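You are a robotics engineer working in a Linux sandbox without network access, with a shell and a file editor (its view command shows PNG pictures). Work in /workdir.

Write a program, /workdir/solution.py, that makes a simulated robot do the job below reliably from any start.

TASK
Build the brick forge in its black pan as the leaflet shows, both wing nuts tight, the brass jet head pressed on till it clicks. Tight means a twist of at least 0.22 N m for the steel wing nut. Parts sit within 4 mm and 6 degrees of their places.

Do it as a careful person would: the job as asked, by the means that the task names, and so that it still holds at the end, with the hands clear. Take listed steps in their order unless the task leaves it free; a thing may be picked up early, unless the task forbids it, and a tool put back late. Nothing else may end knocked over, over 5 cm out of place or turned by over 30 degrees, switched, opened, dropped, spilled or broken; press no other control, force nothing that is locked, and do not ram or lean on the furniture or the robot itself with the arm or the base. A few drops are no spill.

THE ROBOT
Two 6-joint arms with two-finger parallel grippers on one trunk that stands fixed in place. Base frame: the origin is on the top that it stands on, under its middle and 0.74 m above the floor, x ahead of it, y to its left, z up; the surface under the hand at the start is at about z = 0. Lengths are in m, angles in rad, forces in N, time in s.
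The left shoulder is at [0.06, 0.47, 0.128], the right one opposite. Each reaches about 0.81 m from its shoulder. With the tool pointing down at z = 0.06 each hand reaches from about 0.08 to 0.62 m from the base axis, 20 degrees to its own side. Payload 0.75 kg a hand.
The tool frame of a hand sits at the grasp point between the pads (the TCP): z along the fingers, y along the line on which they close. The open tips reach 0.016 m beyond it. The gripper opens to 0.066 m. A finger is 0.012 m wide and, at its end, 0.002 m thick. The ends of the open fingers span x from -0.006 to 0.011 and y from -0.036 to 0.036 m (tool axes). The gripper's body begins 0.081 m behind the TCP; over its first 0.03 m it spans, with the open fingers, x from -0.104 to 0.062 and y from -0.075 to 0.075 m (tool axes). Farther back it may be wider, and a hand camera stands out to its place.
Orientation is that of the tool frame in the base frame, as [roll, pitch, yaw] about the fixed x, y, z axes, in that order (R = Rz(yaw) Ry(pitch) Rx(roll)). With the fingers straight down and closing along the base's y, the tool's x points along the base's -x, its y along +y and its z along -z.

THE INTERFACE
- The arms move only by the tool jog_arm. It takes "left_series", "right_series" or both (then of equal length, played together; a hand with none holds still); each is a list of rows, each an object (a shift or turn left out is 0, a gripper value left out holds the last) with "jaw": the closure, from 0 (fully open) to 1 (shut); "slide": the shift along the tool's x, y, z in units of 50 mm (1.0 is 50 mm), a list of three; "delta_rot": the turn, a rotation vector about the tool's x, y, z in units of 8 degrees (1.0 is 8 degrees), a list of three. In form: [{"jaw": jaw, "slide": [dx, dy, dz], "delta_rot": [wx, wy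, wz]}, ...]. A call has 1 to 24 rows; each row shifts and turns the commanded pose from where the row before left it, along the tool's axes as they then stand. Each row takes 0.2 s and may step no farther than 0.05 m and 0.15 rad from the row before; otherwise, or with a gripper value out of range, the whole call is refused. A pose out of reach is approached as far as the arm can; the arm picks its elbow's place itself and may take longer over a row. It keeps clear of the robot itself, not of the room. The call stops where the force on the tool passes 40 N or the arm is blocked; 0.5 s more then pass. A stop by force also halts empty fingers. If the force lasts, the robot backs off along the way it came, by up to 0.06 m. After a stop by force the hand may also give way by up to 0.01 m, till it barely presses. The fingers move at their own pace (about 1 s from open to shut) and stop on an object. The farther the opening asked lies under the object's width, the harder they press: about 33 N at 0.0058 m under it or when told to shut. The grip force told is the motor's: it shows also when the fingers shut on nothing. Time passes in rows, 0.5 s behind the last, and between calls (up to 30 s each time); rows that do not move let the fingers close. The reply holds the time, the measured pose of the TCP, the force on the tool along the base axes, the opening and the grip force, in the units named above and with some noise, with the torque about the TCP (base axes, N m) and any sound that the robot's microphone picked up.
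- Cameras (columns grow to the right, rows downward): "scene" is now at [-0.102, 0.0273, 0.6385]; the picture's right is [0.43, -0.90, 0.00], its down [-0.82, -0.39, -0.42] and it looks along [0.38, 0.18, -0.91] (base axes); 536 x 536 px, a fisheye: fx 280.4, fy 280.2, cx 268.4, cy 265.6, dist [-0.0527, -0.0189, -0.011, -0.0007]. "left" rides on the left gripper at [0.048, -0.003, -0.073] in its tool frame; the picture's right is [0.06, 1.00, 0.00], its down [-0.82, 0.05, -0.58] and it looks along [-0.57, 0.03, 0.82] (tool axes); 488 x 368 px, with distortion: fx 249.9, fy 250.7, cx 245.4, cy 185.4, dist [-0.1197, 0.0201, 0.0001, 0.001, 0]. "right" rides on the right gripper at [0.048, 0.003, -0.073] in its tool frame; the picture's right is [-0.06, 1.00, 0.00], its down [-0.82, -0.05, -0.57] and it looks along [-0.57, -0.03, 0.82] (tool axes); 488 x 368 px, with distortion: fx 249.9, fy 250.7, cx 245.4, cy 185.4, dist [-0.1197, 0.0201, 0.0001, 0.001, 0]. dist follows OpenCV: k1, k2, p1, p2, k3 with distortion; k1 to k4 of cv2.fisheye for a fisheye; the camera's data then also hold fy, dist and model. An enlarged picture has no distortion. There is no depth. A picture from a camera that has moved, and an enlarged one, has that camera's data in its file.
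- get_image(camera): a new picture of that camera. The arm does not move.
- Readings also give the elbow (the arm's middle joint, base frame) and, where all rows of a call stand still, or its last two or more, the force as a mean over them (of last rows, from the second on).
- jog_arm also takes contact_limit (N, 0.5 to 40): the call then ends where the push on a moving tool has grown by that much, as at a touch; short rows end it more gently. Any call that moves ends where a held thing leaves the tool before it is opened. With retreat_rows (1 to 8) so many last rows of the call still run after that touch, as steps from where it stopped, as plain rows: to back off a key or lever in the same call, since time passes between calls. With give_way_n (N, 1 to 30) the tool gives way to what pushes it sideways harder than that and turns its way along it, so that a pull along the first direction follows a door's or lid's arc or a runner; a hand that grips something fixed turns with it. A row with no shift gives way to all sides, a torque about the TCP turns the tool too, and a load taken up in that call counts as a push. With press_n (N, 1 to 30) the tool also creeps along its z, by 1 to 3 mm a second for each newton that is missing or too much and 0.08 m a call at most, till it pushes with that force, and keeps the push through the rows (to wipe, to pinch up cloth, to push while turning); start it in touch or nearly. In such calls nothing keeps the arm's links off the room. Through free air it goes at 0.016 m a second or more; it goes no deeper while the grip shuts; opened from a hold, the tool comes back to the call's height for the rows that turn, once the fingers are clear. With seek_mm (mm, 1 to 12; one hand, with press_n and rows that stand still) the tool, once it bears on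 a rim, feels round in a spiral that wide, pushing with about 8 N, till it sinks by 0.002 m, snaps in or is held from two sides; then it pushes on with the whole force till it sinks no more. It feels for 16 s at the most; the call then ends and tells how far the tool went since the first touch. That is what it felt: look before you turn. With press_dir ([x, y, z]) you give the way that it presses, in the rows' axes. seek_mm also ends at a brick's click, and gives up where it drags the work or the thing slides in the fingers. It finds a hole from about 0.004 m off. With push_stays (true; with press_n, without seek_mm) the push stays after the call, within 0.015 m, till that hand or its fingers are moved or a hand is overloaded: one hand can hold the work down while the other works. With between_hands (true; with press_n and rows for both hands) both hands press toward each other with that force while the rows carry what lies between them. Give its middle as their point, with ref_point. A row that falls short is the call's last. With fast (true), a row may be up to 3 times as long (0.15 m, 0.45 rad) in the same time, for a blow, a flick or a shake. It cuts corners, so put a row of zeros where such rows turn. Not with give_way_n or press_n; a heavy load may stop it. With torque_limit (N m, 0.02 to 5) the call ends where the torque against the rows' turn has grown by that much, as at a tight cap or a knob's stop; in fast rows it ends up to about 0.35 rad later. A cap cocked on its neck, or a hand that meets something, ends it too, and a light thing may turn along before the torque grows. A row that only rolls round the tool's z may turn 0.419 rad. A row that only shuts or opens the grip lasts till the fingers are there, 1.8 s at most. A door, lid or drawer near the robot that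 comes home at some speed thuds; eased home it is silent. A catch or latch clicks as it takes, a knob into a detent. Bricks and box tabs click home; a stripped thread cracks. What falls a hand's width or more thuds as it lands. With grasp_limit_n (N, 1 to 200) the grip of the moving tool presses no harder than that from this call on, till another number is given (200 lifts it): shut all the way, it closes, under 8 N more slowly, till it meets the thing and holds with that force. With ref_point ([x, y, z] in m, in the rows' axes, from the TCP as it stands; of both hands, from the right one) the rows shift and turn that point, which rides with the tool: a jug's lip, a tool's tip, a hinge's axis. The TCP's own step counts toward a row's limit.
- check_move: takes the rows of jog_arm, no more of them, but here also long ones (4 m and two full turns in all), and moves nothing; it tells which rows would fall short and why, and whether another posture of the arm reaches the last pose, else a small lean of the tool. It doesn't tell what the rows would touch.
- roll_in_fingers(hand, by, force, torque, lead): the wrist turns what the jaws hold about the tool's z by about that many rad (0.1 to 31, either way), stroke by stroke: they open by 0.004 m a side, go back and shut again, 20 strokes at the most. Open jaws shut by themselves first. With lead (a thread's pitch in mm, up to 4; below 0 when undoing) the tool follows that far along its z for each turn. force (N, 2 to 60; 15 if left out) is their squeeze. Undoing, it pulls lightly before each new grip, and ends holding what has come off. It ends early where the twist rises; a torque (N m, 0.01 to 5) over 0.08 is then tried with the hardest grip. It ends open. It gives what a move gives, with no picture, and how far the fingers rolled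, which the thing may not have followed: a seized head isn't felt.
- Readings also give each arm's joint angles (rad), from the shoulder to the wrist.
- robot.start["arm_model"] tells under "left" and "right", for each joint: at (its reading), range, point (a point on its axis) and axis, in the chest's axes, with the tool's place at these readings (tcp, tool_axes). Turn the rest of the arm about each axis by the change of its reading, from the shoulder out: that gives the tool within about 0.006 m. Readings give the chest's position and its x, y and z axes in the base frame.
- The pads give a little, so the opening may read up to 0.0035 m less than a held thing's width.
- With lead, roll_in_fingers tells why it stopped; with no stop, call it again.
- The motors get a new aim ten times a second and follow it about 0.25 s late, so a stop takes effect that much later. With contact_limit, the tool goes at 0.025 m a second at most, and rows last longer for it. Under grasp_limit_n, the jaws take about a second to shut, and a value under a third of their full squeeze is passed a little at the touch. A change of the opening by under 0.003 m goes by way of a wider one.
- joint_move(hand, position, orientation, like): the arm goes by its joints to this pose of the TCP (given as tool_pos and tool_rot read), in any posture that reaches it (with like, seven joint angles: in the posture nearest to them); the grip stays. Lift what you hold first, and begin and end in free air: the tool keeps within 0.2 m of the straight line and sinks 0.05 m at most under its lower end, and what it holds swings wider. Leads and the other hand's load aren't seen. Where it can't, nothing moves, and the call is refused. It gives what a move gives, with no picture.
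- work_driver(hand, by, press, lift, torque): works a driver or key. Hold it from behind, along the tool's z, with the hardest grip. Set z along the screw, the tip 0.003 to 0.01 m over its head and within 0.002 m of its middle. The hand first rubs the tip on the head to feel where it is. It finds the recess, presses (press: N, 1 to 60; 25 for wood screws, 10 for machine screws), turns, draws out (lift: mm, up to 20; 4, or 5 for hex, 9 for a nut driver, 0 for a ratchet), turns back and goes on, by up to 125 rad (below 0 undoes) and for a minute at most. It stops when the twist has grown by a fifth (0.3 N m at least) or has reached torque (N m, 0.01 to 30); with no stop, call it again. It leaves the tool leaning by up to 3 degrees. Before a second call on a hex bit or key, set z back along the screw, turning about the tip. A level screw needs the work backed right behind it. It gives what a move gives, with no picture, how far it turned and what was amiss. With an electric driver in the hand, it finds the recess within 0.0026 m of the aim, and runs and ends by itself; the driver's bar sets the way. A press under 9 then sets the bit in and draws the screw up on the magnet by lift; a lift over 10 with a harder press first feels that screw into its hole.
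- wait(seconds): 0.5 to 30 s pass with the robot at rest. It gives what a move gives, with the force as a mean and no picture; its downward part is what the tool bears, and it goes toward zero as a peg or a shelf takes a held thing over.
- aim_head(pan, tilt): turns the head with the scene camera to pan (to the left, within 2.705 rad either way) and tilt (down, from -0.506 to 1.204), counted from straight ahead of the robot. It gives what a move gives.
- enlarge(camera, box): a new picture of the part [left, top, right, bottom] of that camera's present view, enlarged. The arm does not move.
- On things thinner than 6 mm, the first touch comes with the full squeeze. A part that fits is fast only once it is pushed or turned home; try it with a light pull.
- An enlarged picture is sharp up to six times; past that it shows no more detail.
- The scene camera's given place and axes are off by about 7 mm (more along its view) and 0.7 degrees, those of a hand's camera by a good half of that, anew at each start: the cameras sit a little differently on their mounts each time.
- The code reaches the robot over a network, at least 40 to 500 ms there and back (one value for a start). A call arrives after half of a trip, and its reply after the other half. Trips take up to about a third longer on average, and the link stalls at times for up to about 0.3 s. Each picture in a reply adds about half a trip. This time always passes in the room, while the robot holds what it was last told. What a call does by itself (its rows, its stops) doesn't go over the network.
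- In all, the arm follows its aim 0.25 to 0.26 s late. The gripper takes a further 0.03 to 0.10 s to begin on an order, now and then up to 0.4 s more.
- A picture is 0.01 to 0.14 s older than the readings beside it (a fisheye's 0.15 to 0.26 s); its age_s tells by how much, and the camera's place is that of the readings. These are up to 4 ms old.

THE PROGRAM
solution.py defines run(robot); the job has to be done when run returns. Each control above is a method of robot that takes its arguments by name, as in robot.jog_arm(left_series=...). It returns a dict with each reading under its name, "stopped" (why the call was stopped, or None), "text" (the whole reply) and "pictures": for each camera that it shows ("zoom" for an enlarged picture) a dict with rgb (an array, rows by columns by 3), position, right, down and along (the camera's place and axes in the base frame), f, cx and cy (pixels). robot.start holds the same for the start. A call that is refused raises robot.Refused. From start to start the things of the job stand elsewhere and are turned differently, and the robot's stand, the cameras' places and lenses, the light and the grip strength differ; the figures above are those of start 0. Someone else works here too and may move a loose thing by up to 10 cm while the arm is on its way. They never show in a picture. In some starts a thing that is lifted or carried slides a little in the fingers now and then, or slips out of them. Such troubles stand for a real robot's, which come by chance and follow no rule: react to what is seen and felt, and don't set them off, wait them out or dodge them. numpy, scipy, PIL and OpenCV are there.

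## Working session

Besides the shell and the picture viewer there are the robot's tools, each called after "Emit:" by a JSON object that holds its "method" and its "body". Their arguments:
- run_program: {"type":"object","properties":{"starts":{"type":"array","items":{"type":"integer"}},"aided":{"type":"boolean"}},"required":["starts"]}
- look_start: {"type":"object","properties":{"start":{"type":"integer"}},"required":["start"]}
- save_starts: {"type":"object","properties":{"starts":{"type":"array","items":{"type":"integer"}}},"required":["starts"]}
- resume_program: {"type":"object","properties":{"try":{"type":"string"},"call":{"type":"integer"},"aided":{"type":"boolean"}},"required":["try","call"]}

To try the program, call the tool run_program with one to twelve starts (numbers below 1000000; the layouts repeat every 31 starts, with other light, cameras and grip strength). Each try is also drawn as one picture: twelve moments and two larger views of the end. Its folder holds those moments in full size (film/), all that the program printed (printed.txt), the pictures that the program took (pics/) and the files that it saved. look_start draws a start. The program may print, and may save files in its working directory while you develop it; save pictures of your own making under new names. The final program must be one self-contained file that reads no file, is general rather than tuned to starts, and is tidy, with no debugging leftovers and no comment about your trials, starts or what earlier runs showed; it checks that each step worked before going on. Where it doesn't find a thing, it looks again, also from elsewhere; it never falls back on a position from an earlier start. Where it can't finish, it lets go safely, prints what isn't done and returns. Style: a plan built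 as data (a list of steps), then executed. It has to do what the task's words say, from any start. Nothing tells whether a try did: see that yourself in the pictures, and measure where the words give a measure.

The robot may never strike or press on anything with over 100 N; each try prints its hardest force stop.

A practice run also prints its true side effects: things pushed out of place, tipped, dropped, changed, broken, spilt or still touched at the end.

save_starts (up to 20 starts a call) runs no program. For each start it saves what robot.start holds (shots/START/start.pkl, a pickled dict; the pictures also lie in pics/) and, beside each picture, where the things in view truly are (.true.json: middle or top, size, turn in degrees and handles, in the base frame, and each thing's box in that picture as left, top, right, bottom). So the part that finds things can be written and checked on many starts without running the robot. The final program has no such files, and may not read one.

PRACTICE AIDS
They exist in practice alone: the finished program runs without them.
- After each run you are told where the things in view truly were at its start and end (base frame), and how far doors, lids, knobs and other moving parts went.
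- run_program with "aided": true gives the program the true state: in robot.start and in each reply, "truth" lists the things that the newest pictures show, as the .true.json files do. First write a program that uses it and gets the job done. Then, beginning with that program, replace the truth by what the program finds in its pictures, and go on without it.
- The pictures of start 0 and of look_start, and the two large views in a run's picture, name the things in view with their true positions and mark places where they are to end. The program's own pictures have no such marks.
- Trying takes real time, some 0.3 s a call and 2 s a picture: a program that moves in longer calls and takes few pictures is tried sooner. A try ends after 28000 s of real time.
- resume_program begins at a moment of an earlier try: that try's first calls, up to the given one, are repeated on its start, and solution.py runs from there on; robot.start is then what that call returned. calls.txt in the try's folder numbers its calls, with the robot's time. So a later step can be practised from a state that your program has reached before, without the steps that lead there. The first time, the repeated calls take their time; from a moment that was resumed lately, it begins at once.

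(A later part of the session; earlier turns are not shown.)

```bash
cd /workdir && cat src/p4*.py src/p5*.py src/p6*.py
```

```text
# ---------------------------------------------------------------- what is believed about the world

PARTS = {'pan': 'pan', 'leaflet': 'leaflet', 'roof': 'roof', 'first wall': 'wall', 'second wall': 'wall', 'back wall': 'back',
         'tile': 'tile', 'door': 'door', 'jet head': 'jet', 'tube': 'tube', 'first nut': 'nut', 'second nut': 'nut'}
DRIFT = spread(1.0, 0.15)       # of a hand, beyond what its joint offsets and flex explain
FIT_FLOOR = spread(0.2, 0.12)   # error that all edges of one fit have in common


def view_pose(picture):
    return View(None, picture).told


class World:
    """Kalman filter with six numbers for each part, camera and kind of arm error."""

    def __init__(self, robot):
        self.robot = robot
        self.arms = {side: Arm(robot, side) for side in SHOULDERS}
        self.mounts = {side: inv(forward(side, arm.q)[-1]) @ view_pose(robot.start['pictures'][side])
                       for side, arm in self.arms.items()}
        priors = {'scene': spread(np.array([7, 7, 12]), 0.7), **{name: spread(1, 1) for name in PARTS}}
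        for side in self.arms:
            priors.update({(side, 'offset'): np.eye(6) * (1.3 * DEG) ** 2, (side, 'flex'): np.eye(6) * (0.12 * DEG) ** 2,
                           (side, 'base'): spread(0.6, 0.01), (side, 'drift'): DRIFT, side: spread(3.5, 0.4)})
        self.slot = {key: slice(6 * i, 6 * i + 6) for i, key in enumerate(priors)}
        self.x, self.P = np.zeros(6 * len(priors)), np.zeros((6 * len(priors),) * 2)
        for key, prior in priors.items():
            self.P[self.slot[key], self.slot[key]] = prior
        self.poses, self.holder = {}, {}    # a held part's pose is kept in its tool's frame
        self.settled = {side: forward(side, arm.q)[-1] for side, arm in self.arms.items()}
        self.head = None

    def value(self, *key):
        return self.x[self.slot[key if len(key) > 1 else key[0]]]

    def own(self, key, block):
        J = np.zeros((6, len(self.x)))
        J[:, self.slot[key]] = block
        return J

    def age(self, side):
        """Lets the hand's drift fade and its doubt grow with the way that the hand has gone."""
        now, k = forward(side, self.arms[side].q)[-1], self.slot[side, 'drift']
        step = untwist(inv(self.settled[side]) @ now)
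        keep = np.exp(-np.linalg.norm(step[:3]) / 0.4 - np.linalg.norm(step[3:]) / 4)
        self.x[k] *= keep
        self.P[k] *= keep
        self.P[:, k] *= keep
        self.P[k, k] += (1 - keep ** 2) * DRIFT
        self.settled[side] = now

    def links(self, side):
        arm = self.arms[side]
        torque = gravity(side, arm.q, arm.load)
        return forward(side, arm.q + self.value(side, 'offset') + self.value(side, 'flex') * torque), torque

    def tool_frame(self, side):
        """The tool's true pose, and how the filter's numbers move it."""
        self.age(side)
        (*joints, T), torque = self.links(side)
        drift = self.value(side, 'drift') + self.value(side, 'base')
        T = pose(rot(drift[3:]) @ T[:3, :3], T[:3, 3] + drift[:3])
        S = screws(joints, 0 * Z)
        return T, (self.own((side, 'offset'), S) + self.own((side, 'flex'), S * torque)
                   + sum(self.own((side, kind), adjoint(pose(p=T[:3, 3]))) for kind in ('drift', 'base')))

    def frame(self, key):
        """Pose and Jacobian of a part or a camera."""
        if key == 'scene':
            side, local = None, self.head @ twist(self.value(key))
        elif key in self.arms:
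            side, local = key, self.mounts[key] @ twist(self.value(key))
        else:
            side, local = self.holder.get(key), self.poses[key]
        parent, J = self.tool_frame(side) if side else (np.eye(4), 0)
        return parent @ local, J + self.own(key, adjoint(parent @ local))

    def at(self, name):
        return self.frame(name)[0]

    def tool(self, side):
        return self.tool_frame(side)[0]

    def joints(self, side, T):
        """The joint readings at which the tool truly stands at T."""
        drift = self.value(side, 'drift') + self.value(side, 'base')
        q = backward(side, pose(rot(-drift[3:]) @ T[..., :3, :3], T[..., :3, 3] - drift[:3]))
        return q - self.value(side, 'offset') - self.value(side, 'flex') * gravity(side, q, self.arms[side].load)

    def update(self, H, information, pull):
        PH = self.P @ H.T
        gain = PH @ np.linalg.inv(np.eye(len(H)) + information @ H @ PH)
        self.x += gain @ pull
        self.P -= gain @ information @ PH.T
        self.P = (self.P + self.P.T) / 2
        for name in self.poses:
            self.poses[name] = self.poses[name] @ twist(self.value(name))
            self.x[self.slot[name]] = 0

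    def loosen(self, key, covariance):
        self.P[self.slot[key], self.slot[key]] += covariance

    def put(self, name, T, covariance):
        """Starts afresh on where a part is."""
        k = self.slot[name]
        self.poses[name], self.P[k], self.P[:, k] = T, 0, 0
        self.holder.pop(name, None)
        self.loosen(name, covariance)

    def forget(self, name):
        self.poses.pop(name, None)
        self.holder.pop(name, None)

    def hand_over(self, name, side):
        """The part rides with this hand from now on, or with none."""
        T = self.at(name)
        tool, J = self.tool_frame(side or self.holder.pop(name))
        F = np.eye(len(self.x))
        F[self.slot[name]] += (-1 if side else 1) * adjoint(inv(T)) @ J
        self.P = F @ self.P @ F.T
        self.poses[name] = inv(tool) @ T if side else T
        if side:
            self.holder[name] = side

    def seat(self, name, base, place, covariance):
        """Starts afresh on where a part is, from its place on the part base."""
        B, J = self.frame(base)
        F = np.eye(len(self.x))
        F[self.slot[name]] = adjoint(inv(B @ place)) @ J
        self.put(name, B @ place, covariance)
        self.P = F @ self.P @ F.T
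        self.loosen(name, covariance)

    def hand_solids(self, side, camera=None):
        T, half = self.tool(side), self.arms[side].opening / 2
        return [(T @ shift(y=s * half), FINGERS[s]) for s in FINGERS] + [(T, PALM + (LENS if camera != side else []))]

    def arm_solids(self, side, camera=None):
        links = self.links(side)[0]
        return self.hand_solids(side, camera) + [(links[1] @ turn(Y, 0.2), LINK), (links[2], LINK)]

    def part_solids(self, but=()):
        """All that stands on the table, but for the parts named."""
        fixtures = [(np.eye(4), TRUNK)] + ([(self.at('pan'), HOLDER)] if 'pan' in self.poses else [])
        return fixtures + [(self.at(name), SHAPES[PARTS[name]]) for name in self.poses if name not in but]

    def scene(self, camera, but=()):
        return ([(self.poses.get('pan', shift(x=0.38)), TABLE)] + self.part_solids(but)
                + [group for side in self.arms for group in self.arm_solids(side, camera)])

    def picture(self, camera, frame):
        view = View(camera, self.robot.enlarge(camera=camera, box=[int(round(v)) for v in frame])['pictures']['zoom'])
        if camera == 'scene':
            self.head = view.told
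        view.T = self.at(camera)
        return view

    def measure(self, view, name, need=0.5):
        """Fits a part in a view and learns from it.  Returns the Fit, or None where the part is hidden."""
        (view.T, JC), (T, J) = self.frame(view.camera), self.frame(name)
        H = adjoint(inv(T)) @ (J - JC)
        fit = view.fit(T, SHAPES[PARTS[name]], self.scene(view.camera, [name]), H @ self.P @ H.T + FIT_FLOOR)
        if fit and fit.share >= need:
            self.learn(H, fit)
        return fit

    def learn(self, H, fit):
        damping = np.linalg.inv(np.eye(6) + fit.information @ FIT_FLOOR)
        self.update(H, damping @ fit.information, damping @ fit.pull)


# ---------------------------------------------------------------- clearance and routes

DOWN = turn(Y, np.pi)


def tool_pose(p, yaw=0.0, lean=0.0):
    """Fingers down and closing across the heading yaw; a lean above zero points them along that heading."""
    return pose(p=p) @ turn(Z, yaw) @ turn(Y, -lean) @ DOWN


def within_reach(side, Ts):
    q = backward(side, Ts)
    return ((q > LIMITS[0]) & (q < LIMITS[1])).all(-1)


def eased(side, Ts):
    """The tool poses, where need be leaned away from the shoulder by the least angle that brings them within reach."""
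    outward = unit((Ts[..., :3, 3] - SHOULDERS[side]) * (1, 1, 0))
    result, due = Ts, ~within_reach(side, Ts)
    for lean in np.arange(1, 9) * 1.5 * DEG if due.any() else ():
        leaned = pose(rot(lean * np.cross(outward, Z)) @ Ts[..., :3, :3], Ts[..., :3, 3])
        helps = due & within_reach(side, leaned)
        result, due = np.where(helps[..., None, None], leaned, result), due & ~helps
    return result


def line(A, B, step=0.02, swing=0.1):
    """Poses from A (left out) straight to B."""
    shift_by, turn_by = B[:3, 3] - A[:3, 3], rotvec(B[:3, :3] @ A[:3, :3].T)
    count = int(max(np.linalg.norm(shift_by) / step, np.linalg.norm(turn_by) / swing)) + 1
    u = np.arange(1, count + 1)[:, None] / count
    return pose(rot(u * turn_by) @ A[:3, :3], A[:3, 3] + u * shift_by)


def clearance(Ts, points, obstacles, horizon=0.03):
    """For each pose, the least gap between the points carried with it and the obstacles."""
    gaps, middle = np.full((len(Ts), len(points)), horizon), points.mean(0)
    reach = np.linalg.norm(points - middle, axis=1).max() + horizon
    for T, solids in obstacles:
        local = inv(T) @ Ts
        low = np.min([solid.middle - solid.half for solid in solids], 0)[:, None] - horizon
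        high = np.max([solid.middle + solid.half for solid in solids], 0)[:, None] + horizon
        centres = (local[:, :3, :3] @ middle + local[:, :3, 3]).T
        near = np.flatnonzero(np.linalg.norm(centres - centres.clip(low, high), axis=0) < reach)
        cloud = local[near, :3, :3] @ points.T + local[near, :3, 3:]
        i, j = np.nonzero(((cloud > low) & (cloud < high)).all(1))
        cloud = np.ascontiguousarray(cloud[i, :, j].T)
        for solid in solids if len(i) else ():
            k = np.flatnonzero((np.abs(cloud - solid.middle[:, None]) < solid.half[:, None] + horizon).all(0))
            gaps[near[i[k]], j[k]] = np.minimum(gaps[near[i[k]], j[k]], solid.gap(cloud[:, k]))
    return gaps.min(1)


class Terrain:
    """Height of what stands on the table, widened by a margin."""

    CELL, CORNER, CELLS = 0.003, np.array([-0.3, -0.81]), (400, 540)

    def __init__(self, obstacles, margin):
        heights = np.zeros(self.CELLS, np.float32)
        for T, solids in obstacles:
            for solid in solids:
                cells = self.cells(apply(T, solid.edges[:2].reshape(-1, 3)))
                i, j = np.mgrid[tuple(slice(a, b + 1) for a, b in zip(cells.min(0), cells.max(0)))].reshape(2, -1)
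                planes = solid.planes @ inv(T)
                upward = np.where(np.abs(planes[:, 2]) < 1e-6, 1e-6, planes[:, 2])
                levels = (0.002 - (np.c_[i, j] * self.CELL + self.CORNER) @ planes[:, :2].T - planes[:, 3]) / upward
                top, bottom = levels[:, upward > 0].min(1), levels[:, upward < 0].max(1)
                heights[i, j] = np.maximum(heights[i, j], np.where(top > bottom, top - 0.002, 0))
        width = 2 * round(margin / self.CELL) + 1
        self.heights = cv2.dilate(heights, cv2.getStructuringElement(cv2.MORPH_ELLIPSE, (width, width)))

    def cells(self, points):
        return np.rint((points[..., :2] - self.CORNER) / self.CELL).astype(int).clip(0, np.array(self.CELLS) - 1)

    def headroom(self, Ts, points):
        """For each pose, how far the points carried with it could sink before they touch."""
        cloud = apply(Ts, points)
        cells = self.cells(cloud)
        return (cloud[..., 2] - self.heights[cells[..., 0], cells[..., 1]]).min(-1)


def to_polar(side, T):
    """The wrist's bearing, distance and height from the shoulder; the tool's yaw from that bearing, its lean and roll."""
    x, y, z = T[:3, 3] - HAND * T[:3, 2] - SHOULDERS[side]
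    yaw, pitch, roll = Rotation.from_matrix((T @ DOWN)[:3, :3]).as_euler('ZYX')
    return np.array([np.arctan2(y, x), np.hypot(x, y), z, wrap(yaw - np.arctan2(y, x)), pitch, roll])


def from_polar(side, v):
    bearing, distance, z, yaw, pitch, roll = v.T
    wrist = SHOULDERS[side] + np.c_[distance * np.cos(bearing), distance * np.sin(bearing), z]
    return pose(Rotation.from_euler('ZYX', np.c_[yaw + bearing, pitch, roll]).as_matrix(), wrist) @ DOWN @ shift(z=HAND)


def routes(side, A, B, points, terrain, margin, cruise=0.0, detours=60):
    """Yields ever better routes that lead the points from A to B over the terrain: three legs of tool poses each.

    The legs go up, across and down.  The way across is the direct one or a detour, and height costs extra.
    It keeps the points at least at the height cruise where the arm can reach that high.
    """
    a, b = to_polar(side, A), to_polar(side, B)
    scale, random, best = np.array([0.45, 1, 0, 0.12, 0.25, 0.25]), np.random.default_rng(0), np.inf
    for attempt in range(detours + 1):
        share = np.sort(random.uniform(0.1, 0.9, (attempt and 1 + attempt % 2, 1)), 0)
        vias = a + share * (b - a)
        vias[:, :2] += random.normal(0, (0.15, 0.07), (len(vias), 2))
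        vias[:, 3] += random.normal(0, 0.3, len(vias)) * (b[3] - a[3])
        corners = [a, *vias, b]
        v = np.vstack([a] + [np.linspace(p, q, int(np.linalg.norm((q - p) * scale) / 0.012) + 2)[1:]
                             for p, q in zip(corners, corners[1:])])
        if len(v) > best or v[:, 1].min() < 0.12:
            continue
        v[:, 2] = 0
        Ts = from_polar(side, v)
        ground = -apply(Ts, points)[..., 2].min(1)
        ceiling = np.sqrt(np.maximum(0.597 ** 2 - v[:, 1] ** 2, 0))
        need = np.maximum(margin - terrain.headroom(Ts, points), np.minimum(ground + cruise, ceiling))
        need[[0, -1]] = np.maximum(need[[0, -1]], (a[2], b[2]))
        steps = np.arange(len(v))
        v[:, 2] = (need - 0.012 * np.maximum(np.abs(steps[:, None] - steps) - 1, 0)).max(1)
        hull = np.minimum(np.maximum.accumulate(v[:, 2]), np.maximum.accumulate(v[::-1, 2])[::-1])
        v[:, 2] = np.maximum(need, np.minimum(hull, ceiling))
        Ts = from_polar(side, v)
        cost = len(v) + (0 if cruise else np.sum(v[:, 2] - ground) / 0.05)
        if cost < best and within_reach(side, Ts).all() and np.abs(np.diff(backward(side, Ts), axis=0)).max() < 1:
            best = cost
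            yield [line(A, Ts[0]), Ts[1:], line(Ts[-1], B)]


# ---------------------------------------------------------------- finding parts by their colours

def colour_masks(F):
    """Which pixels could show which colour, from their features less those of the table."""
    bright, warm, yellow = F[..., 0], F[..., 1], F[..., 1] - 1.9 * F[..., 2]
    dark, pale = (bright < -0.4) & (warm < 0.2), (bright > -0.35) & (warm < -0.25)
    masks = dict(wood=(np.abs(warm) < 0.17) & (bright > -0.35), orange=(warm > 0.22) & (yellow < 0.3), brass=yellow > 0.25,
                 steel=warm < -0.22, white=pale, paper=pale)
    return np.array([masks.get(colour, dark) for colour in COLOURS])


def samples(solids, count=160):
    """Points just inside the surface of a shape, and the numbers of their colours."""
    step = np.sqrt(max(np.prod(np.sort(solid.half)[1:]) for solid in solids)) / 5
    rows = [(solid.middle + (point - solid.middle) * np.maximum(1 - 0.0015 / solid.half, 0), list(COLOURS).index(solid.paint))
            for solid in solids for point in solid.skin(step)]
    return tuple(map(np.array, zip(*(rows[i] for i in np.random.default_rng(0).permutation(len(rows))[:count]))))


SAMPLES = {kind: samples(solids) for kind, solids in SHAPES.items()}


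class Clues:
    """What the colours of a view tell beyond the things of the scene that are known already."""

    def __init__(self, view, scene):
        self.view, self.grid = view, np.stack(np.mgrid[1:view.size[1]:3, 1:view.size[0]:3][::-1], -1)
        self.depth, owner, expected = self.cast(scene)
        F, self.table = features(cv2.GaussianBlur(view.rgb, (0, 0), 0.7)), owner == id(TABLE[0])
        self.seen = colour_masks(F - np.median(F[self.table] if self.table.any() else F[0], 0))
        self.seen[:, [0, -1]] = self.seen[:, :, [0, -1]] = False        # the rim stands for all beyond the picture
        self.bare = self.seen[0] & self.table
        self.votes = np.where(self.seen, 1, np.where(self.bare, -1.5, -0.3)).astype(np.float32)
        self.discount(expected, owner == 0)

    def cast(self, scene):
        return (cv2.resize(found.reshape(self.grid.shape[:2] + (-1,)).astype(float), self.view.size, interpolation=cv2.INTER_NEAREST)
                for found in self.view.cast(self.grid.reshape(-1, 2), scene))

    def discount(self, expected, anything=False):
        """Takes the votes from pixels whose colour is as expected."""
        known = colour_masks(expected - features(COLOURS['wood'])) | np.isnan(expected[..., 0]) | anything
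        self.votes[self.seen & np.array([cv2.dilate(mask.astype(np.uint8), np.ones((7, 7))) for mask in known], bool)] = 0

    def add(self, T, solids):
        """Takes one more thing as known."""
        depth, _, expected = self.cast([(T, solids)])
        self.discount(np.where((depth < self.depth)[..., None], expected, features(COLOURS['wood'])))
        self.depth = np.minimum(depth, self.depth)

    def lookup(self, Ts, points):
        """Rows and columns at which points carried with each pose would show, and whether nothing hides them."""
        cloud = apply(Ts, points)
        columns, rows = np.moveaxis(np.rint(self.view.project(cloud)).clip(0, self.view.size - 1).astype(int), -1, 0)
        return rows, columns, self.depth[rows, columns] > np.linalg.norm(cloud - self.view.T[:3, 3], axis=-1) - 0.008

    def support(self, Ts, kind, count=None):
        """For each pose, the mean vote for a thing of this kind there: 1 if all of it shows, 0 if it is hidden."""
        points, colours = (field[:count] for field in SAMPLES[kind])
        rows, columns, shown = self.lookup(Ts, points)
        votes = self.votes[colours, rows, columns] * shown
        return votes.sum(-1) / np.where(votes == 0, 0.3, 1).sum(-1)

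    def vacant(self, T, kind):
        """Whether the bare table shows where this thing should hide it."""
        rows, columns, shown = self.lookup(T, SAMPLES[kind][0])
        return (self.bare[rows, columns] & shown).mean() > (0.55 if kind == 'nut' else 0.25)

    def sightings(self, kind, spots, yaws, count=4):
        """The best distinct poses, with their support, of a thing that stands on one of the spots."""
        colour, middle = np.bincount(SAMPLES[kind][1]).argmax(), min(SHAPES[kind][0].middle[2], 0.02)
        width = int(self.view.f * SHAPES[kind][0].reach / self.depth.min(initial=0.6, where=self.table)) + 2
        pixels = self.view.project(spots + middle * Z)
        spots, (columns, rows) = spots[self.view.inside(pixels, 0)], pixels[self.view.inside(pixels, 0)].astype(int).T
        spots = spots[cv2.blur(self.votes[colour].clip(0), (width, width))[rows, columns] > 0.06]
        rough = np.max([self.support(pose(rot(yaw * Z), spots), kind, 20) for yaw in yaws[::4]], 0)
        spots = spots[np.argsort(-rough)[:min(400, (rough > 0.05).sum())]]
        Ts = np.array([pose(rot(yaw * Z), spots) for yaw in yaws])
        support, Ts, found = np.array([self.support(row, kind) for row in Ts]).ravel(), Ts.reshape(-1, 4, 4), []
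        while len(found) < count and len(Ts) and support.max() > 0.2:
            best = Ts[support.argmax()]
            found.append((support.max(), best))
            turned = np.abs(Ts[:, :3, 0] @ best[:3, 1])
            support = np.where((np.linalg.norm(Ts[:, :3, 3] - best[:3, 3], axis=1) < 0.012) & (turned < 0.3), 0, support)
        return found
```

```bash
cd /workdir && sed -n 1,300p src/p7*.py
```

```text
# ---------------------------------------------------------------- looking

HOVER = 0.06
PARKED = {side: tool_pose(p + (0.22, 0.04 * np.sign(p[1]), 0.19), np.sign(p[1]) * 0.18) for side, p in SHOULDERS.items()}
# Where a hand searches from: its distance from the shoulder, and its bearing, yaw and lean toward the middle (degrees).
LOOKOUTS = [[(0.52, 28, 85, 20)], [(0.25, 0, 0, 0), (0.44, 10, 70, 0), (0.44, 40, 20, 0), (0.3, 70, 100, 0)]]
SIGHTED = spread(np.array([5, 5, 0.2]), np.array([0.1, 0.1, 6]))
NUDGED = spread(np.array([3, 3, 0.2]), np.array([0.1, 0.1, 3]))
PROPPED = spread(3, 7)
SLIDE = spread(np.array([4, 0.2, 4]), np.array([0.7, 5, 1.0]))
YAWS = {kind: np.arange(*degrees) * DEG for kind, degrees in dict(
    brick=(0, 180, 7.5), tube=(0, 1), jet=(0, 1), pan=(-30, 31, 5), leaflet=(-30, 31, 3)).items()}


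class Eyes:
    """Keeps the belief about the world up to date."""

    def __init__(self, robot):
        self.robot, self.world = robot, World(robot)
        self.arms, self.lens = self.world.arms, robot.start['pictures']['scene']
        self.frames = {side: (0, 0, *np.shape(robot.start['pictures'][side]['rgb'])[1::-1]) for side in self.arms}
        self.placed = []

    def loose(self):
        return [name for name in self.world.poses if name not in self.placed and name not in self.world.holder]

    def missing(self):
        return [name for name in PARTS if name not in self.world.poses]

    def scene_view(self, points, least=90):
        """An enlarged picture of the scene camera that holds these points."""
        lens, Q = self.lens, apply(inv(self.world.at('scene')), points)
        angle = np.arctan2(np.hypot(Q[:, 0], Q[:, 1]), Q[:, 2])
        radius = lens['f'] * angle * np.polyval(np.r_[lens['dist'][::-1], 1], angle ** 2)
        pixels = unit(Q[:, :2]) * radius[:, None] + (lens['cx'], lens['cy'])
        middle, half = (pixels.max(0) + pixels.min(0)) / 2, max(np.ptp(pixels, axis=0).max() + 12, least) / 2
        return self.world.picture('scene', np.r_[middle - half, middle + half])

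    def table_views(self):
        return [self.scene_view(np.array(list(itertools.product(xs, ys, (0, 0.09)))))
                for xs in ((0.27, 0.68), (-0.04, 0.3)) for ys in ((0.14, 0.59), (-0.25, 0.25), (-0.59, -0.14))]

    def hand_view(self, side):
        return self.world.picture(side, self.frames[side])

    def outline(self, names):
        return np.vstack([apply(self.world.at(name), solid.edges[0]) for name in names for solid in SHAPES[PARTS[name]]])

    def study(self, view, names):
        """Measures the named parts in a view; returns the fits of those that show."""
        fits = {name: self.world.measure(view, name) for name in names}
        return {name: fit for name, fit in fits.items() if fit}

    def look(self, side, name, also=()):
        """Looks at a part with this hand's camera and the scene camera.  Tells whether it is where expected."""
        names = [other for other in self.placed if other != name] + [name]
        fits = [self.study(self.hand_view(side), names).get(name),
                self.study(self.scene_view(self.outline([name, *also])), names).get(name)]
        return sum(fit.count * (fit.share - 0.5) for fit in fits if fit) > 0

    def expect(self, side, name):
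        """Looks at a loose part, and forgets its place if it is not there."""
        if not self.look(side, name):
            self.world.forget(name)
            raise Trouble(f'the {name} is not where it should be')

    def vacated(self, names):
        """Those of the named things in whose place the scene camera sees the bare table."""
        if not names:
            return []
        clues = Clues(self.scene_view(self.outline(names)), self.world.scene('scene', names))
        gone = [name for name in names if clues.vacant(self.world.at(name), PARTS[name])]
        return gone if len(names) == 1 else [name for name in gone if self.vacated([name])]

    def spots(self):
        """Points of the table, or of the holder's plate, where a thing may stand."""
        grid = np.mgrid[-0.09:0.74:0.004, -0.64:0.64:0.004].reshape(2, -1).T
        terrain = Terrain([(self.world.at('pan'), HOLDER[:1])] if 'pan' in self.world.poses else [], 0)
        return np.c_[grid, terrain.heights[tuple(terrain.cells(grid).T)]]

    def find(self, names, views):
        """Searches the views for things whose place is not known, wherever they may stand."""
        world, spots = self.world, self.spots()
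        for view in views:
            view.T = world.at(view.camera)
        sources = [Clues(view, world.scene(view.camera)) for view in views] if names else []
        for name in names:
            kind, best = PARTS[name], (1.0 if name == 'leaflet' else 1.28, None, None)
            found = [(*sighting, clues) for clues in sources
                     for sighting in clues.sightings(kind, spots, YAWS.get(kind, YAWS['brick']))]
            for _, T, clues in sorted(found, key=lambda row: -row[0])[:8]:
                world.put(name, T, SIGHTED)
                fit = world.measure(clues.view, name, need=np.inf)
                if fit and fit.share > 0.5:
                    T = T @ twist(fit.motion)
                    best = max(best, (fit.share + clues.support(T, kind), T, clues.view), key=lambda row: row[0])
                world.forget(name)
            _, T, view = best
            if view:
                height = spots[np.linalg.norm(spots[:, :2] - T[:2, 3], axis=1).argmin(), 2]
                world.put(name, planar(*T[:2, 3], heading(T), height), SIGHTED)
                world.measure(view, name)
                for clues in sources:
                    clues.view.T = world.at(clues.view.camera)
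                    clues.add(world.at(name), SHAPES[kind])


# ---------------------------------------------------------------- moving

MARGINS = 0.032, 0.022, 0.015, 0.01     # a route keeps the widest of these that the arm's reach allows


class Mover(Eyes):
    """Moves the hands, with what they hold, by the belief about the world."""

    def obstacles(self, but=()):
        return self.world.part_solids(but) + ([(self.world.at('pan'), SHED)] if 'pan' in self.world.poses else [])

    def held(self, side):
        return [name for name, holder in self.world.holder.items() if holder == side]

    def carried_points(self, side):
        return np.vstack([finger_points(self.arms[side].opening), PALM_SKIN]
                         + [apply(self.world.poses[name], SKINS[PARTS[name]]) for name in self.held(side)])

    def follow(self, side, Ts, **options):
        stopped = self.arms[side].follow(self.world.joints(side, Ts), **options)
        if stopped:
            raise Trouble(f'the {side} arm was {stopped}')

    def move(self, side, goal, step, **options):
        self.follow(side, line(self.world.tool(side), eased(side, goal), step), **options)

    def travel(self, side, goal):
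        """Takes the hand, and what it holds, over and around everything to the tool pose goal."""
        arm = self.arms[side]
        arm.sync()
        if not within_reach(side, self.world.tool(side)):
            arm.follow([arm.q.clip(LIMITS[0] + 0.08, LIMITS[1] - 0.08)])
        held, start = self.held(side), self.world.tool(side)
        obstacles = self.obstacles(held) + self.world.hand_solids(OTHER[side])
        for room in MARGINS:
            found = list(routes(side, start, eased(side, goal), self.carried_points(side), Terrain(obstacles, 0.8 * room), room,
                                cruise=0.15 if room > 0.02 and not held else 0))
            if found:
                break
        else:
            raise Trouble(f'no way for the {side} hand')
        up, across, down = found[-1]
        stride = 1 if held else int(room / 0.01)
        for leg in (up, across[::-stride][::-1], down):
            if np.abs(leg[-1] - self.world.tool(side)).max() > 0.004 or len(leg) > 2:
                self.follow(side, leg)

    def park(self, side):
        if np.linalg.norm(self.world.tool(side)[:3, 3] - PARKED[side][:3, 3]) > 0.06:
            self.travel(side, PARKED[side])

    def foot(self, side):
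        """Points in the tool's frame that matter most when the hand goes down: the held part's foot, or the fingertips."""
        for name in self.held(side):
            x, y, _ = SHAPES[PARTS[name]][0].half
            return apply(self.world.poses[name], [(a * x, b * y, 0) for a in (-0.8, 0.8) for b in (-0.8, 0.8)])
        return np.array([(x, y, 0.01) for x in (-0.02, 0.02) for y in (-0.02, 0.02)])

    def miss(self, side, goal):
        """How far the foot is from its place at the tool pose goal; height counts less."""
        foot = self.foot(side)
        return np.linalg.norm((apply(goal, foot) - apply(self.world.tool(side), foot)) * (1, 1, 0.3), axis=1).max()

    def nudge(self, side, goal, free=True):
        """A short move of the foot toward goal with the least travel of the joints, sparing the sticky shoulder."""
        arm, T, frames = self.arms[side], self.world.tool(side), self.world.links(side)[0]
        here, there = apply(T, self.foot(side)), apply(goal, self.foot(side))
        weights = np.r_[np.tile((0.5, 0.5, 0.3), 4), np.full(3, 0.06)]
        A = weights[:, None] * np.vstack([screws(frames, p)[:3] for p in here] + [screws(frames, 0 * Z)[3:]])
        b = weights * np.r_[(there - here).ravel(), rotvec(goal[:3, :3] @ T[:3, :3].T)]
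        damping = np.full(6, 0.02 ** 2)
        change = np.linalg.solve(A.T @ A + np.diag(damping), A.T @ b)
        if -0.3 * DEG < change[1] * arm.way[1] < 0:
            damping[1] = 1e3
            change = np.linalg.solve(A.T @ A + np.diag(damping), A.T @ b)
        rows = int(np.abs(there - here).max() / 0.003) + 1
        stopped = arm.follow(np.linspace(arm.q, arm.q + change, rows + 1)[1:], free)
        if stopped:
            raise Trouble(f'the {side} arm was {stopped}')

    def bring(self, side, goal, tolerance, tries=8):
        """Moves the tool straight to goal and corrects it until the foot is there."""
        goal = eased(side, goal)
        if np.abs(goal - self.world.tool(side)).max() > 0.012:
            self.move(side, goal, 0.01)
        for _ in range(tries):
            if self.miss(side, goal) < tolerance:
                return
            self.nudge(side, goal)

    def look_from(self, side, p, yaw, lean=0.0):
        """A picture of the hand's camera from high over the table, or None where the hand cannot get there."""
        self.park(OTHER[side])
        goal = tool_pose(p, yaw, lean)
        if not within_reach(side, goal) or clearance(goal[None], self.carried_points(side), self.obstacles())[0] < 0.025:
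            return None
        self.travel(side, goal)
        return self.hand_view(side)

    def calibrate(self, side):
        """Learns the errors of an arm and its camera from looks at the pan."""
        centre = self.world.at('pan')[:3, 3]
        bearing = np.arctan2(*(centre - SHOULDERS[side])[1::-1])
        for swing, lean in ((-70, 0), (0, 15), (70, 0)):
            yaw = bearing + swing * DEG
            view = self.look_from(side, centre - rot(bearing * Z) @ X * 0.09 - rot(yaw * Z) @ X * 0.07 + 0.2 * Z, yaw, lean * DEG)
            if view:
                self.study(view, self.placed)

    def survey(self):
        """Looks over the whole table, with the hands out of the way, for whatever is missing or has moved."""
        for side in self.arms:
            self.park(side)
        for name in self.vacated(self.loose()):
            self.world.forget(name)
        if self.missing():
            views = self.table_views()
            self.find([name for name in self.missing() if name == 'pan'], views)
            self.find(self.missing(), views)

    def search(self):
        """Looks for what is still missing with the hands' cameras."""
        for lookouts in LOOKOUTS:
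            for side, shoulder in SHOULDERS.items():
                for distance, bearing, yaw, lean in lookouts:
                    inward = -np.sign(shoulder[1]) * DEG
                    p = shoulder * (1, 1, 0) + rot(inward * bearing * Z) @ X * distance + 0.21 * Z
                    view = self.look_from(side, p, inward * yaw, lean * DEG) if self.missing() else None
                    if view:
                        self.study(view, self.placed)
                        self.find(self.missing(), [view])


# ---------------------------------------------------------------- picking and setting down

# Width between the pads, height of the TCP over the part's foot, shifts along the part, mass, turns that leave it the same.
Kind = namedtuple('Kind', 'width grip_z shifts mass symmetry')
KINDS = dict(tile=Kind(0.052, 0.026, (0,), 0.2, 2), back=Kind(0.032, 0.075, (0,), 0.25, 2),
             wall=Kind(0.032, 0.075, (0, -0.008, -0.016), 0.3, 2), door=Kind(0.032, 0.060, (0,), 0.1, 2),
             roof=Kind(0.0284, 0.048, (0,), 0.45, 2), nut=Kind(2 * HUB_R, 0.0195, (0,), 0.03, 2),
             tube=Kind(0.021, 0.097, (0,), 0.1, 12), jet=Kind(0.03, 0.024, (0,), 0.1, 12))
LEANS = np.array([0, 10, 20, 27, 34, 41, -15, -27, -34]) * DEG

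# A part of this kind goes to the pose place in the frame of the part base.  It comes by way of lead @ place,
# and would first meet a rim at the height touch over its place.  The hand may lean by the angles leans.
Step = namedtuple('Step', 'title action kind base place lead touch leans', defaults=(None,) * 5 + (LEANS,))
# One way to do a step: the part, the hand, its opening and its pose in the part's frame, and the place with the part's turn.
Task = namedtuple('Task', 'cost name side opening tool base place lead touch')


def cheapest(tasks):
    return min(filter(None, tasks), key=lambda task: task.cost, default=None)


class Job(Mover):
    """Picks parts up and sets them down."""

    def __init__(self, robot):
        super().__init__(robot)
        self.done, self.tried = [], []      # the tasks of the steps done, and those begun for the present one
        self.turned = {}                    # how far each nut has been turned on its rod

    def grasps(self, step):
        """Tool poses in the part's frame, and their costs."""
        spec = KINDS[step.kind]
        yaws = np.arange(0, 360, 30 if step.kind in ('roof', 'tube', 'jet') else 180) * DEG
        options = list(itertools.product(yaws, step.leans, spec.shifts))
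        return (np.array([turn(Z, yaw) @ tool_pose((dx * np.sign(lean), 0, spec.grip_z), 0, lean) for yaw, lean, dx in options]),
                np.array([abs(lean) + (lean < 0) * 0.5 - 15 * dx for _, lean, dx in options]))

    def rate(self, side, Ts, opening, obstacles):
        """Cost of standing at each tool pose: it grows near obstacles and limits, and is infinite at them."""
        q, cost = backward(side, Ts), np.full(len(Ts), np.inf)
        k = np.flatnonzero(within_reach(side, Ts))
        if len(k):
            gap = np.minimum(clearance(Ts[k], finger_points(opening), obstacles, 0.01),
                             clearance(Ts[k], PALM_SKIN, obstacles, 0.016) - 0.006)
            cost[k] = (np.where(gap < 0.001, np.inf, np.maximum(0.01 - gap, 0) * 150)
                       + np.maximum(0.75 - q[k, 2], 0) * 3 + np.maximum(np.abs(q[k, 5]) - 2.5, 0))
        return cost

    def drawn_out(self, name, source):
        """Where a part at source has to be slid to before it can be lifted: out from under the pan's plate."""
        plate, points = (self.world.at('pan'), SHAPES['pan'][:1]), SKINS[PARTS[name]]
        low = points[apply(source, points)[:, 2] < FLOOR_Z - 0.001]
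        over = Terrain([plate], 0.006)
        if not len(low) or Terrain([plate], 0.003).headroom(source, low) > -0.003:
            return source
        others = [(T, [solid for solid in solids if solid is not plate[1][0]]) for T, solids in self.obstacles([name])]
        best = np.inf, source
        for angle in np.arange(0, 360, 15) * DEG:
            Ts = pose(p=np.outer(np.arange(1, 26) * 0.004, rot(angle * Z) @ X)) @ source
            clear = np.flatnonzero(over.headroom(Ts, low) > -0.003)
```

```bash
cd /workdir && sed -n 300,560p src/p7*.py
```

```text
            clear = np.flatnonzero(over.headroom(Ts, low) > -0.003)
            if len(clear):
                gap = clearance(Ts[:clear[0] + 1], points, others, 0.01)
                best = min(best, (0.004 * clear[0] - 4 * gap.min() - 4 * gap[-1], Ts[clear[0]]), key=lambda row: row[0])
        return best[1]

    def taking(self, step, name, source, obstacles):
        """For each hand, the cost of each grasp of the part at the pose source, and the opening to come with."""
        (tools, costs), width, free, found = self.grasps(step), KINDS[step.kind].width, self.drawn_out(name, source), {}
        openings = np.minimum(width + np.array([0.02, 0.008]), OPEN)
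        for side in self.arms:
            stops = [source @ tools, eased(side, source @ tools @ shift(z=-HOVER))] + [free @ tools] * (free is not source)
            rates = np.max([[self.rate(side, Ts, opening, obstacles) for opening in openings] for Ts in stops], 0) + [[0], [0.5]]
            again = sum(np.abs(tools - old.tool).max((1, 2)) < 0.2 for old in self.tried if (old.name, old.side) == (name, side))
            found[side] = costs + rates.min(0) + 0.25 * again, openings[rates.argmin(0)]
        return found

    def access(self, name, source, obstacles):
        """Cost of the easiest grasp of the part at the pose source."""
        return min(costs.min() for costs, _ in self.taking(Step('', None, PARTS[name]), name, source, obstacles).values())

    def choose(self, step, name, source):
        """The best Task that takes the part from the pose source to the step's place, or None."""
        spec, base, tools, tasks = KINDS[step.kind], self.world.at(step.base), self.grasps(step)[0], []
        obstacles, free = self.obstacles([name]), self.drawn_out(name, source)
        for side, (costs, openings) in self.taking(step, name, source, obstacles).items():
            k = np.flatnonzero(np.isfinite(costs))
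            for i in range(spec.symmetry if len(k) else 0):
                place = step.place @ turn(Z, 2 * np.pi * i / spec.symmetry)
                there, before = base @ place @ tools[k], base @ step.lead @ place @ tools[k]
                total = costs[k] + np.max([self.rate(side, Ts, spec.width + 0.008, obstacles)
                                           for Ts in (there, before, eased(side, there @ shift(z=-0.04)))], 0)
                tasks += [Task(cost, name, side, openings[j], tools[j], step.base, place, step.lead, step.touch)
                          for cost, j in zip(total, k) if np.isfinite(cost)]
        terrain = Terrain(obstacles, 0.8 * MARGINS[-1]) if tasks else None
        for task in sorted(tasks, key=lambda task: task.cost)[:12]:
            hand = np.vstack([finger_points(task.opening), PALM_SKIN])
            trips = ((free @ task.tool, base @ task.lead @ task.place @ task.tool,
                      np.vstack([finger_points(spec.width), PALM_SKIN, apply(inv(task.tool), SKINS[step.kind])])),
                     (PARKED[task.side], eased(task.side, source @ task.tool @ shift(z=-HOVER)), hand))
            if all(any(routes(task.side, *trip, terrain, MARGINS[-1])) for trip in trips):
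                return task
        return None

    def table_steps(self, name, near, count):
        """Steps that set a part down on roomy spots of the table, those near the given point first."""
        kind, pan = PARTS[name], self.world.at('pan')
        grid = np.mgrid[0.11:0.56:0.03, -0.36:0.37:0.03, 0:np.pi:np.pi / 4].reshape(3, -1).T
        Ts = np.array([planar(*row) for row in grid])
        room = clearance(Ts, SKINS[kind][::3], self.obstacles([name]) + [(pan @ shift(z=-0.02), SHAPES['pan'][:1])], 0.05)
        cost, steps = np.where(room > 0.015, np.linalg.norm(grid[:, :2] - near[:2], axis=1) - 4 * room, np.inf), []
        while len(steps) < count and np.isfinite(cost.min()):
            k = cost.argmin()
            steps.append(Step('', None, kind, 'pan', inv(pan) @ Ts[k], shift(z=0.02), 0.0))
            cost += np.where(np.arange(len(grid)) == k, np.inf, 0.05 * (np.abs(grid - grid[k]).max(1) < 0.07))
        return steps

    def detour(self, name, onward):
        """The best Task that sets the part down elsewhere on the table; its cost includes onward(its new pose)."""
        tasks, source = [], self.world.at(name)
        middles = [self.table_steps(name, np.array([0.2, 0.2 * shoulder[1]]), 14) for shoulder in SHOULDERS.values()]
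        for stop in itertools.chain(*zip(*middles)) if np.isfinite(self.access(name, source, self.obstacles([name]))) else ():
            cost = onward(self.world.at('pan') @ stop.place)
            task = self.choose(stop, name, source) if np.isfinite(cost) else None
            tasks += [task._replace(cost=task.cost + cost)] if task else []
            if len(tasks) == 6:
                break
        return cheapest(tasks)

    def aside(self, name, ghosts=()):
        """The Task that takes a part to where it is easy to pick up again and leaves the ghosts room, or None."""
        obstacles = self.obstacles([name]) + list(ghosts)
        return self.detour(name, lambda T: self.access(name, T, obstacles))

    def preliminary(self, step, name):
        """The Task that has to come first where the step cannot be done, or not well, with the part as it lies."""
        source = self.world.at(name)
        if np.isfinite(self.access(name, source, self.obstacles([name]))):
            return self.detour(name, lambda T: getattr(self.choose(step, name, T), 'cost', np.inf) + 0.3)
        return cheapest(self.aside(other) for other in self.loose() if other != name and PARTS[other] in KINDS
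                        and np.isfinite(self.access(name, source, self.obstacles([name, other]))))

    def fetch(self, step):
        """Picks up a part for the step.  First it may be set down elsewhere, or a neighbour be moved out of the way."""
        for rounds in range(4):
            names = [name for name in self.loose() if PARTS[name] == step.kind]
            direct = cheapest(self.choose(step, name, self.world.at(name)) for name in names)
            if direct and (rounds or direct.cost < 1.6):
                return self.pick(direct)
            task = cheapest([direct] + [self.preliminary(step, name) for name in names])
            if not task:
                break
            if task is direct:
                return self.pick(direct)
            self.set_down(self.pick(task))
        raise Trouble(f'no {step.kind} can be reached' if names else f'no {step.kind} is in sight')

    def pick(self, task):
        world, name, side = self.world, task.name, task.side
        arm, spec = self.arms[side], KINDS[PARTS[name]]
        self.tried.append(task)
        self.park(OTHER[side])
        arm.grip(task.opening)
        self.travel(side, world.at(name) @ task.tool @ shift(z=-HOVER))
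        propped = clearance(world.at(name)[None], SKINS[PARTS[name]], [(world.at('pan'), HOLDER)])[0] < 0.005
        world.loosen(name, PROPPED if propped else NUDGED)
        self.expect(side, name)
        for other in self.vacated([other for other in self.loose() if other != name]):
            raise Trouble(f'the {other} has been moved')
        for back, tolerance in ((0.035, 0.0015), (0, 0.001)):
            self.bring(side, world.at(name) @ task.tool @ shift(z=-back), tolerance)
            fit = self.study(self.hand_view(side), [name]).get(name)
            if not fit or fit.share < 0.55:
                self.expect(side, name)
        source = world.at(name)
        free = self.drawn_out(name, source)
        self.close_on(name, side)
        if free is not source:
            self.move(side, free @ inv(source) @ world.tool(side), 0.003, free=False)
        arm.load = spec.mass
        self.move(side, shift(z=0.015) @ world.tool(side), 0.005)
        self.check_hold(task)
        return task

    def close_on(self, name, side):
        arm = self.arms[side]
        arm.grip(0)
        arm.rest()
        if not self.grips(name, side):
            self.world.forget(name)
            raise Trouble(f'the fingers did not close on the {name}')
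        self.world.hand_over(name, side)
        self.world.loosen(name, spread(1.2, 1.0))

    def grips(self, name, side):
        return -0.005 < self.arms[side].opening - KINDS[PARTS[name]].width < 0.003

    def check_hold(self, task, also=()):
        """Measures anew how the part sits between the pads."""
        name, A = task.name, adjoint(inv(self.world.poses[task.name]))
        self.world.loosen(name, A @ SLIDE @ A.T)
        if not self.grips(name, task.side) or not self.look(task.side, name, also):
            raise Trouble(f'the {name} does not sit in the hand as it did')

    def see_in_hand(self, name, side):
        """Finds out how a part sits between the pads after it has slid or swung far."""
        world, held, found = self.world, self.world.poses[name], []
        views = [self.hand_view(side), self.scene_view(apply(world.tool(side), 0.1 * np.vstack([np.eye(3), -np.eye(3)])))]
        A = adjoint(inv(held))
        world.loosen(name, A @ SLIDE @ A.T)
        for angle, slid in itertools.product(np.arange(-72, 73, 12) * DEG, (0, 0.01)):
            world.poses[name] = turn(Y, angle) @ pose(p=-slid * held[:3, 2]) @ held
            fits = [world.measure(view, name, need=np.inf) for view in views]
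            found.append((sum(fit.count * (fit.share - 0.5) for fit in fits if fit), world.poses[name]))
        score, best = max(found, key=lambda row: row[0])
        world.poses[name] = best if score > 0 else held
        for view in views if score > 0 else ():
            self.study(view, [name])

    def tool_for(self, task, by=np.eye(4)):
        """The tool pose that has the held part at its place, moved by a motion in the frame of its base."""
        return self.world.at(task.base) @ by @ task.place @ inv(self.world.poses[task.name])

    def offset(self, task):
        """The shift of the part's middle from its place, and the turn, in the axes of the place."""
        middle = shift(*SHAPES[PARTS[task.name]][0].middle)
        error = untwist(inv(self.world.at(task.base) @ task.place @ middle) @ self.world.at(task.name) @ middle)
        return error[:3], error[3:] * (1, 1, KINDS[PARTS[task.name]].symmetry == 2)

    def lower(self, task, press=0.002):
        """Carries the held part over its place, lines it up and lets it down until it bears."""
        side = task.side
        self.travel(side, self.tool_for(task, task.lead))
        self.check_hold(task, ['pan'])
        self.bring(side, self.tool_for(task, task.lead), 0.002)
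        for _ in range(3):
            self.bring(side, self.tool_for(task, shift(z=task.touch + 0.01)), 0.001)
            if not self.look(side, task.name, ['pan']):
                self.check_hold(task, ['pan'])
            self.bring(side, self.tool_for(task, shift(z=task.touch + 0.004)), 0.0006)
            self.move(side, self.tool_for(task, shift(z=-press)), 0.003, free=False)
            if self.offset(task)[0][2] > 0.0015:
                self.move(side, self.tool_for(task, shift(z=-press - 0.003)), 0.003, free=False)
                self.check_hold(task, ['pan'])
            if self.offset(task)[0][2] < 0.0025:
                return
        raise Trouble(f'the {task.name} does not go down into its place')

    def let_go(self, name, side, opening):
        self.arms[side].grip(opening)
        self.arms[side].load = 0
        self.world.hand_over(name, None)

    def release(self, task):
        self.let_go(task.name, task.side, KINDS[PARTS[task.name]].width + 0.008)
        self.arms[task.side].rest()
        self.world.loosen(task.name, spread(2, 2))
        self.move(task.side, self.world.tool(task.side) @ shift(z=-0.05), 0.008)

    def set_down(self, task):
        """Puts a held part on a spot of the table."""
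        self.travel(task.side, self.tool_for(task, task.lead))
        self.check_hold(task)
        self.bring(task.side, self.tool_for(task, shift(z=0.005)), 0.002)
        self.move(task.side, self.tool_for(task, shift(z=-0.003)), 0.002, free=False)
        self.release(task)
        self.world.seat(task.name, task.base, task.place, NUDGED)
        self.expect(task.side, task.name)

    def confirm(self, task):
        """Looks whether the part that was let go sits in its place."""
        if not self.look(task.side, task.name, ['pan']):
            raise Trouble(f'the {task.name} is not seen in its place')
        shifted, turned = map(np.linalg.norm, self.offset(task))
        if shifted > 0.0037 or turned > 5 * DEG:
            raise Trouble(f'the {task.name} is {shifted * 1000:.1f} mm and {turned / DEG:.1f} degrees off its place')

    def recover(self):
        """After a trouble: frees the hands safely and looks again."""
        for side, arm in self.arms.items():
            arm.rest()
            for name in self.held(side):
                if name in self.placed:
                    self.let_go(name, side, OPEN)
                elif self.grips(name, side):
                    self.put_away(name, side)
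                else:
                    self.world.forget(name)
                    arm.load = 0
            if np.linalg.norm(self.world.tool(side)[:3, 3] - PARKED[side][:3, 3]) > 0.06:
                arm.grip(min(arm.opening + 0.008, OPEN))
                back = eased(side, self.world.tool(side) @ shift(z=-0.04))
                if within_reach(side, back):
                    self.move(side, back, 0.008)
        self.survey()

    def put_away(self, name, side):
        """Sets a held part down on the nearest spot of the table that the hand can reach as it holds it."""
        self.see_in_hand(name, side)
        tool, width, now = inv(self.world.poses[name]), KINDS[PARTS[name]].width, self.world.at(name)
        lean, stops = rotvec(rot(-heading(now) * Z) @ now[:3, :3]), self.table_steps(name, now[:3, 3], 80)
        for share, stop, yaw in itertools.product((0, 0.5, 1), stops, (0, np.pi)):
            R = rot(yaw * Z) @ rot(share * lean)
            place = stop.place @ pose(R, -(SKINS[PARTS[name]] @ R[2]).min() * Z)
            Ts = self.world.at('pan') @ np.array([place, stop.lead @ place]) @ tool
            if self.rate(side, Ts, width + 0.02, self.obstacles([name])).max() < 0.5:
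                self.travel(side, Ts[1])
                self.bring(side, shift(z=0.005) @ Ts[0], 0.002)
                self.move(side, shift(z=-0.003) @ Ts[0], 0.002, free=False)
                self.release(Task(0, name, side, width, tool, 'pan', place, stop.lead, 0))
                return self.world.forget(name)
        raise Trouble(f'no room for the {name}')
```

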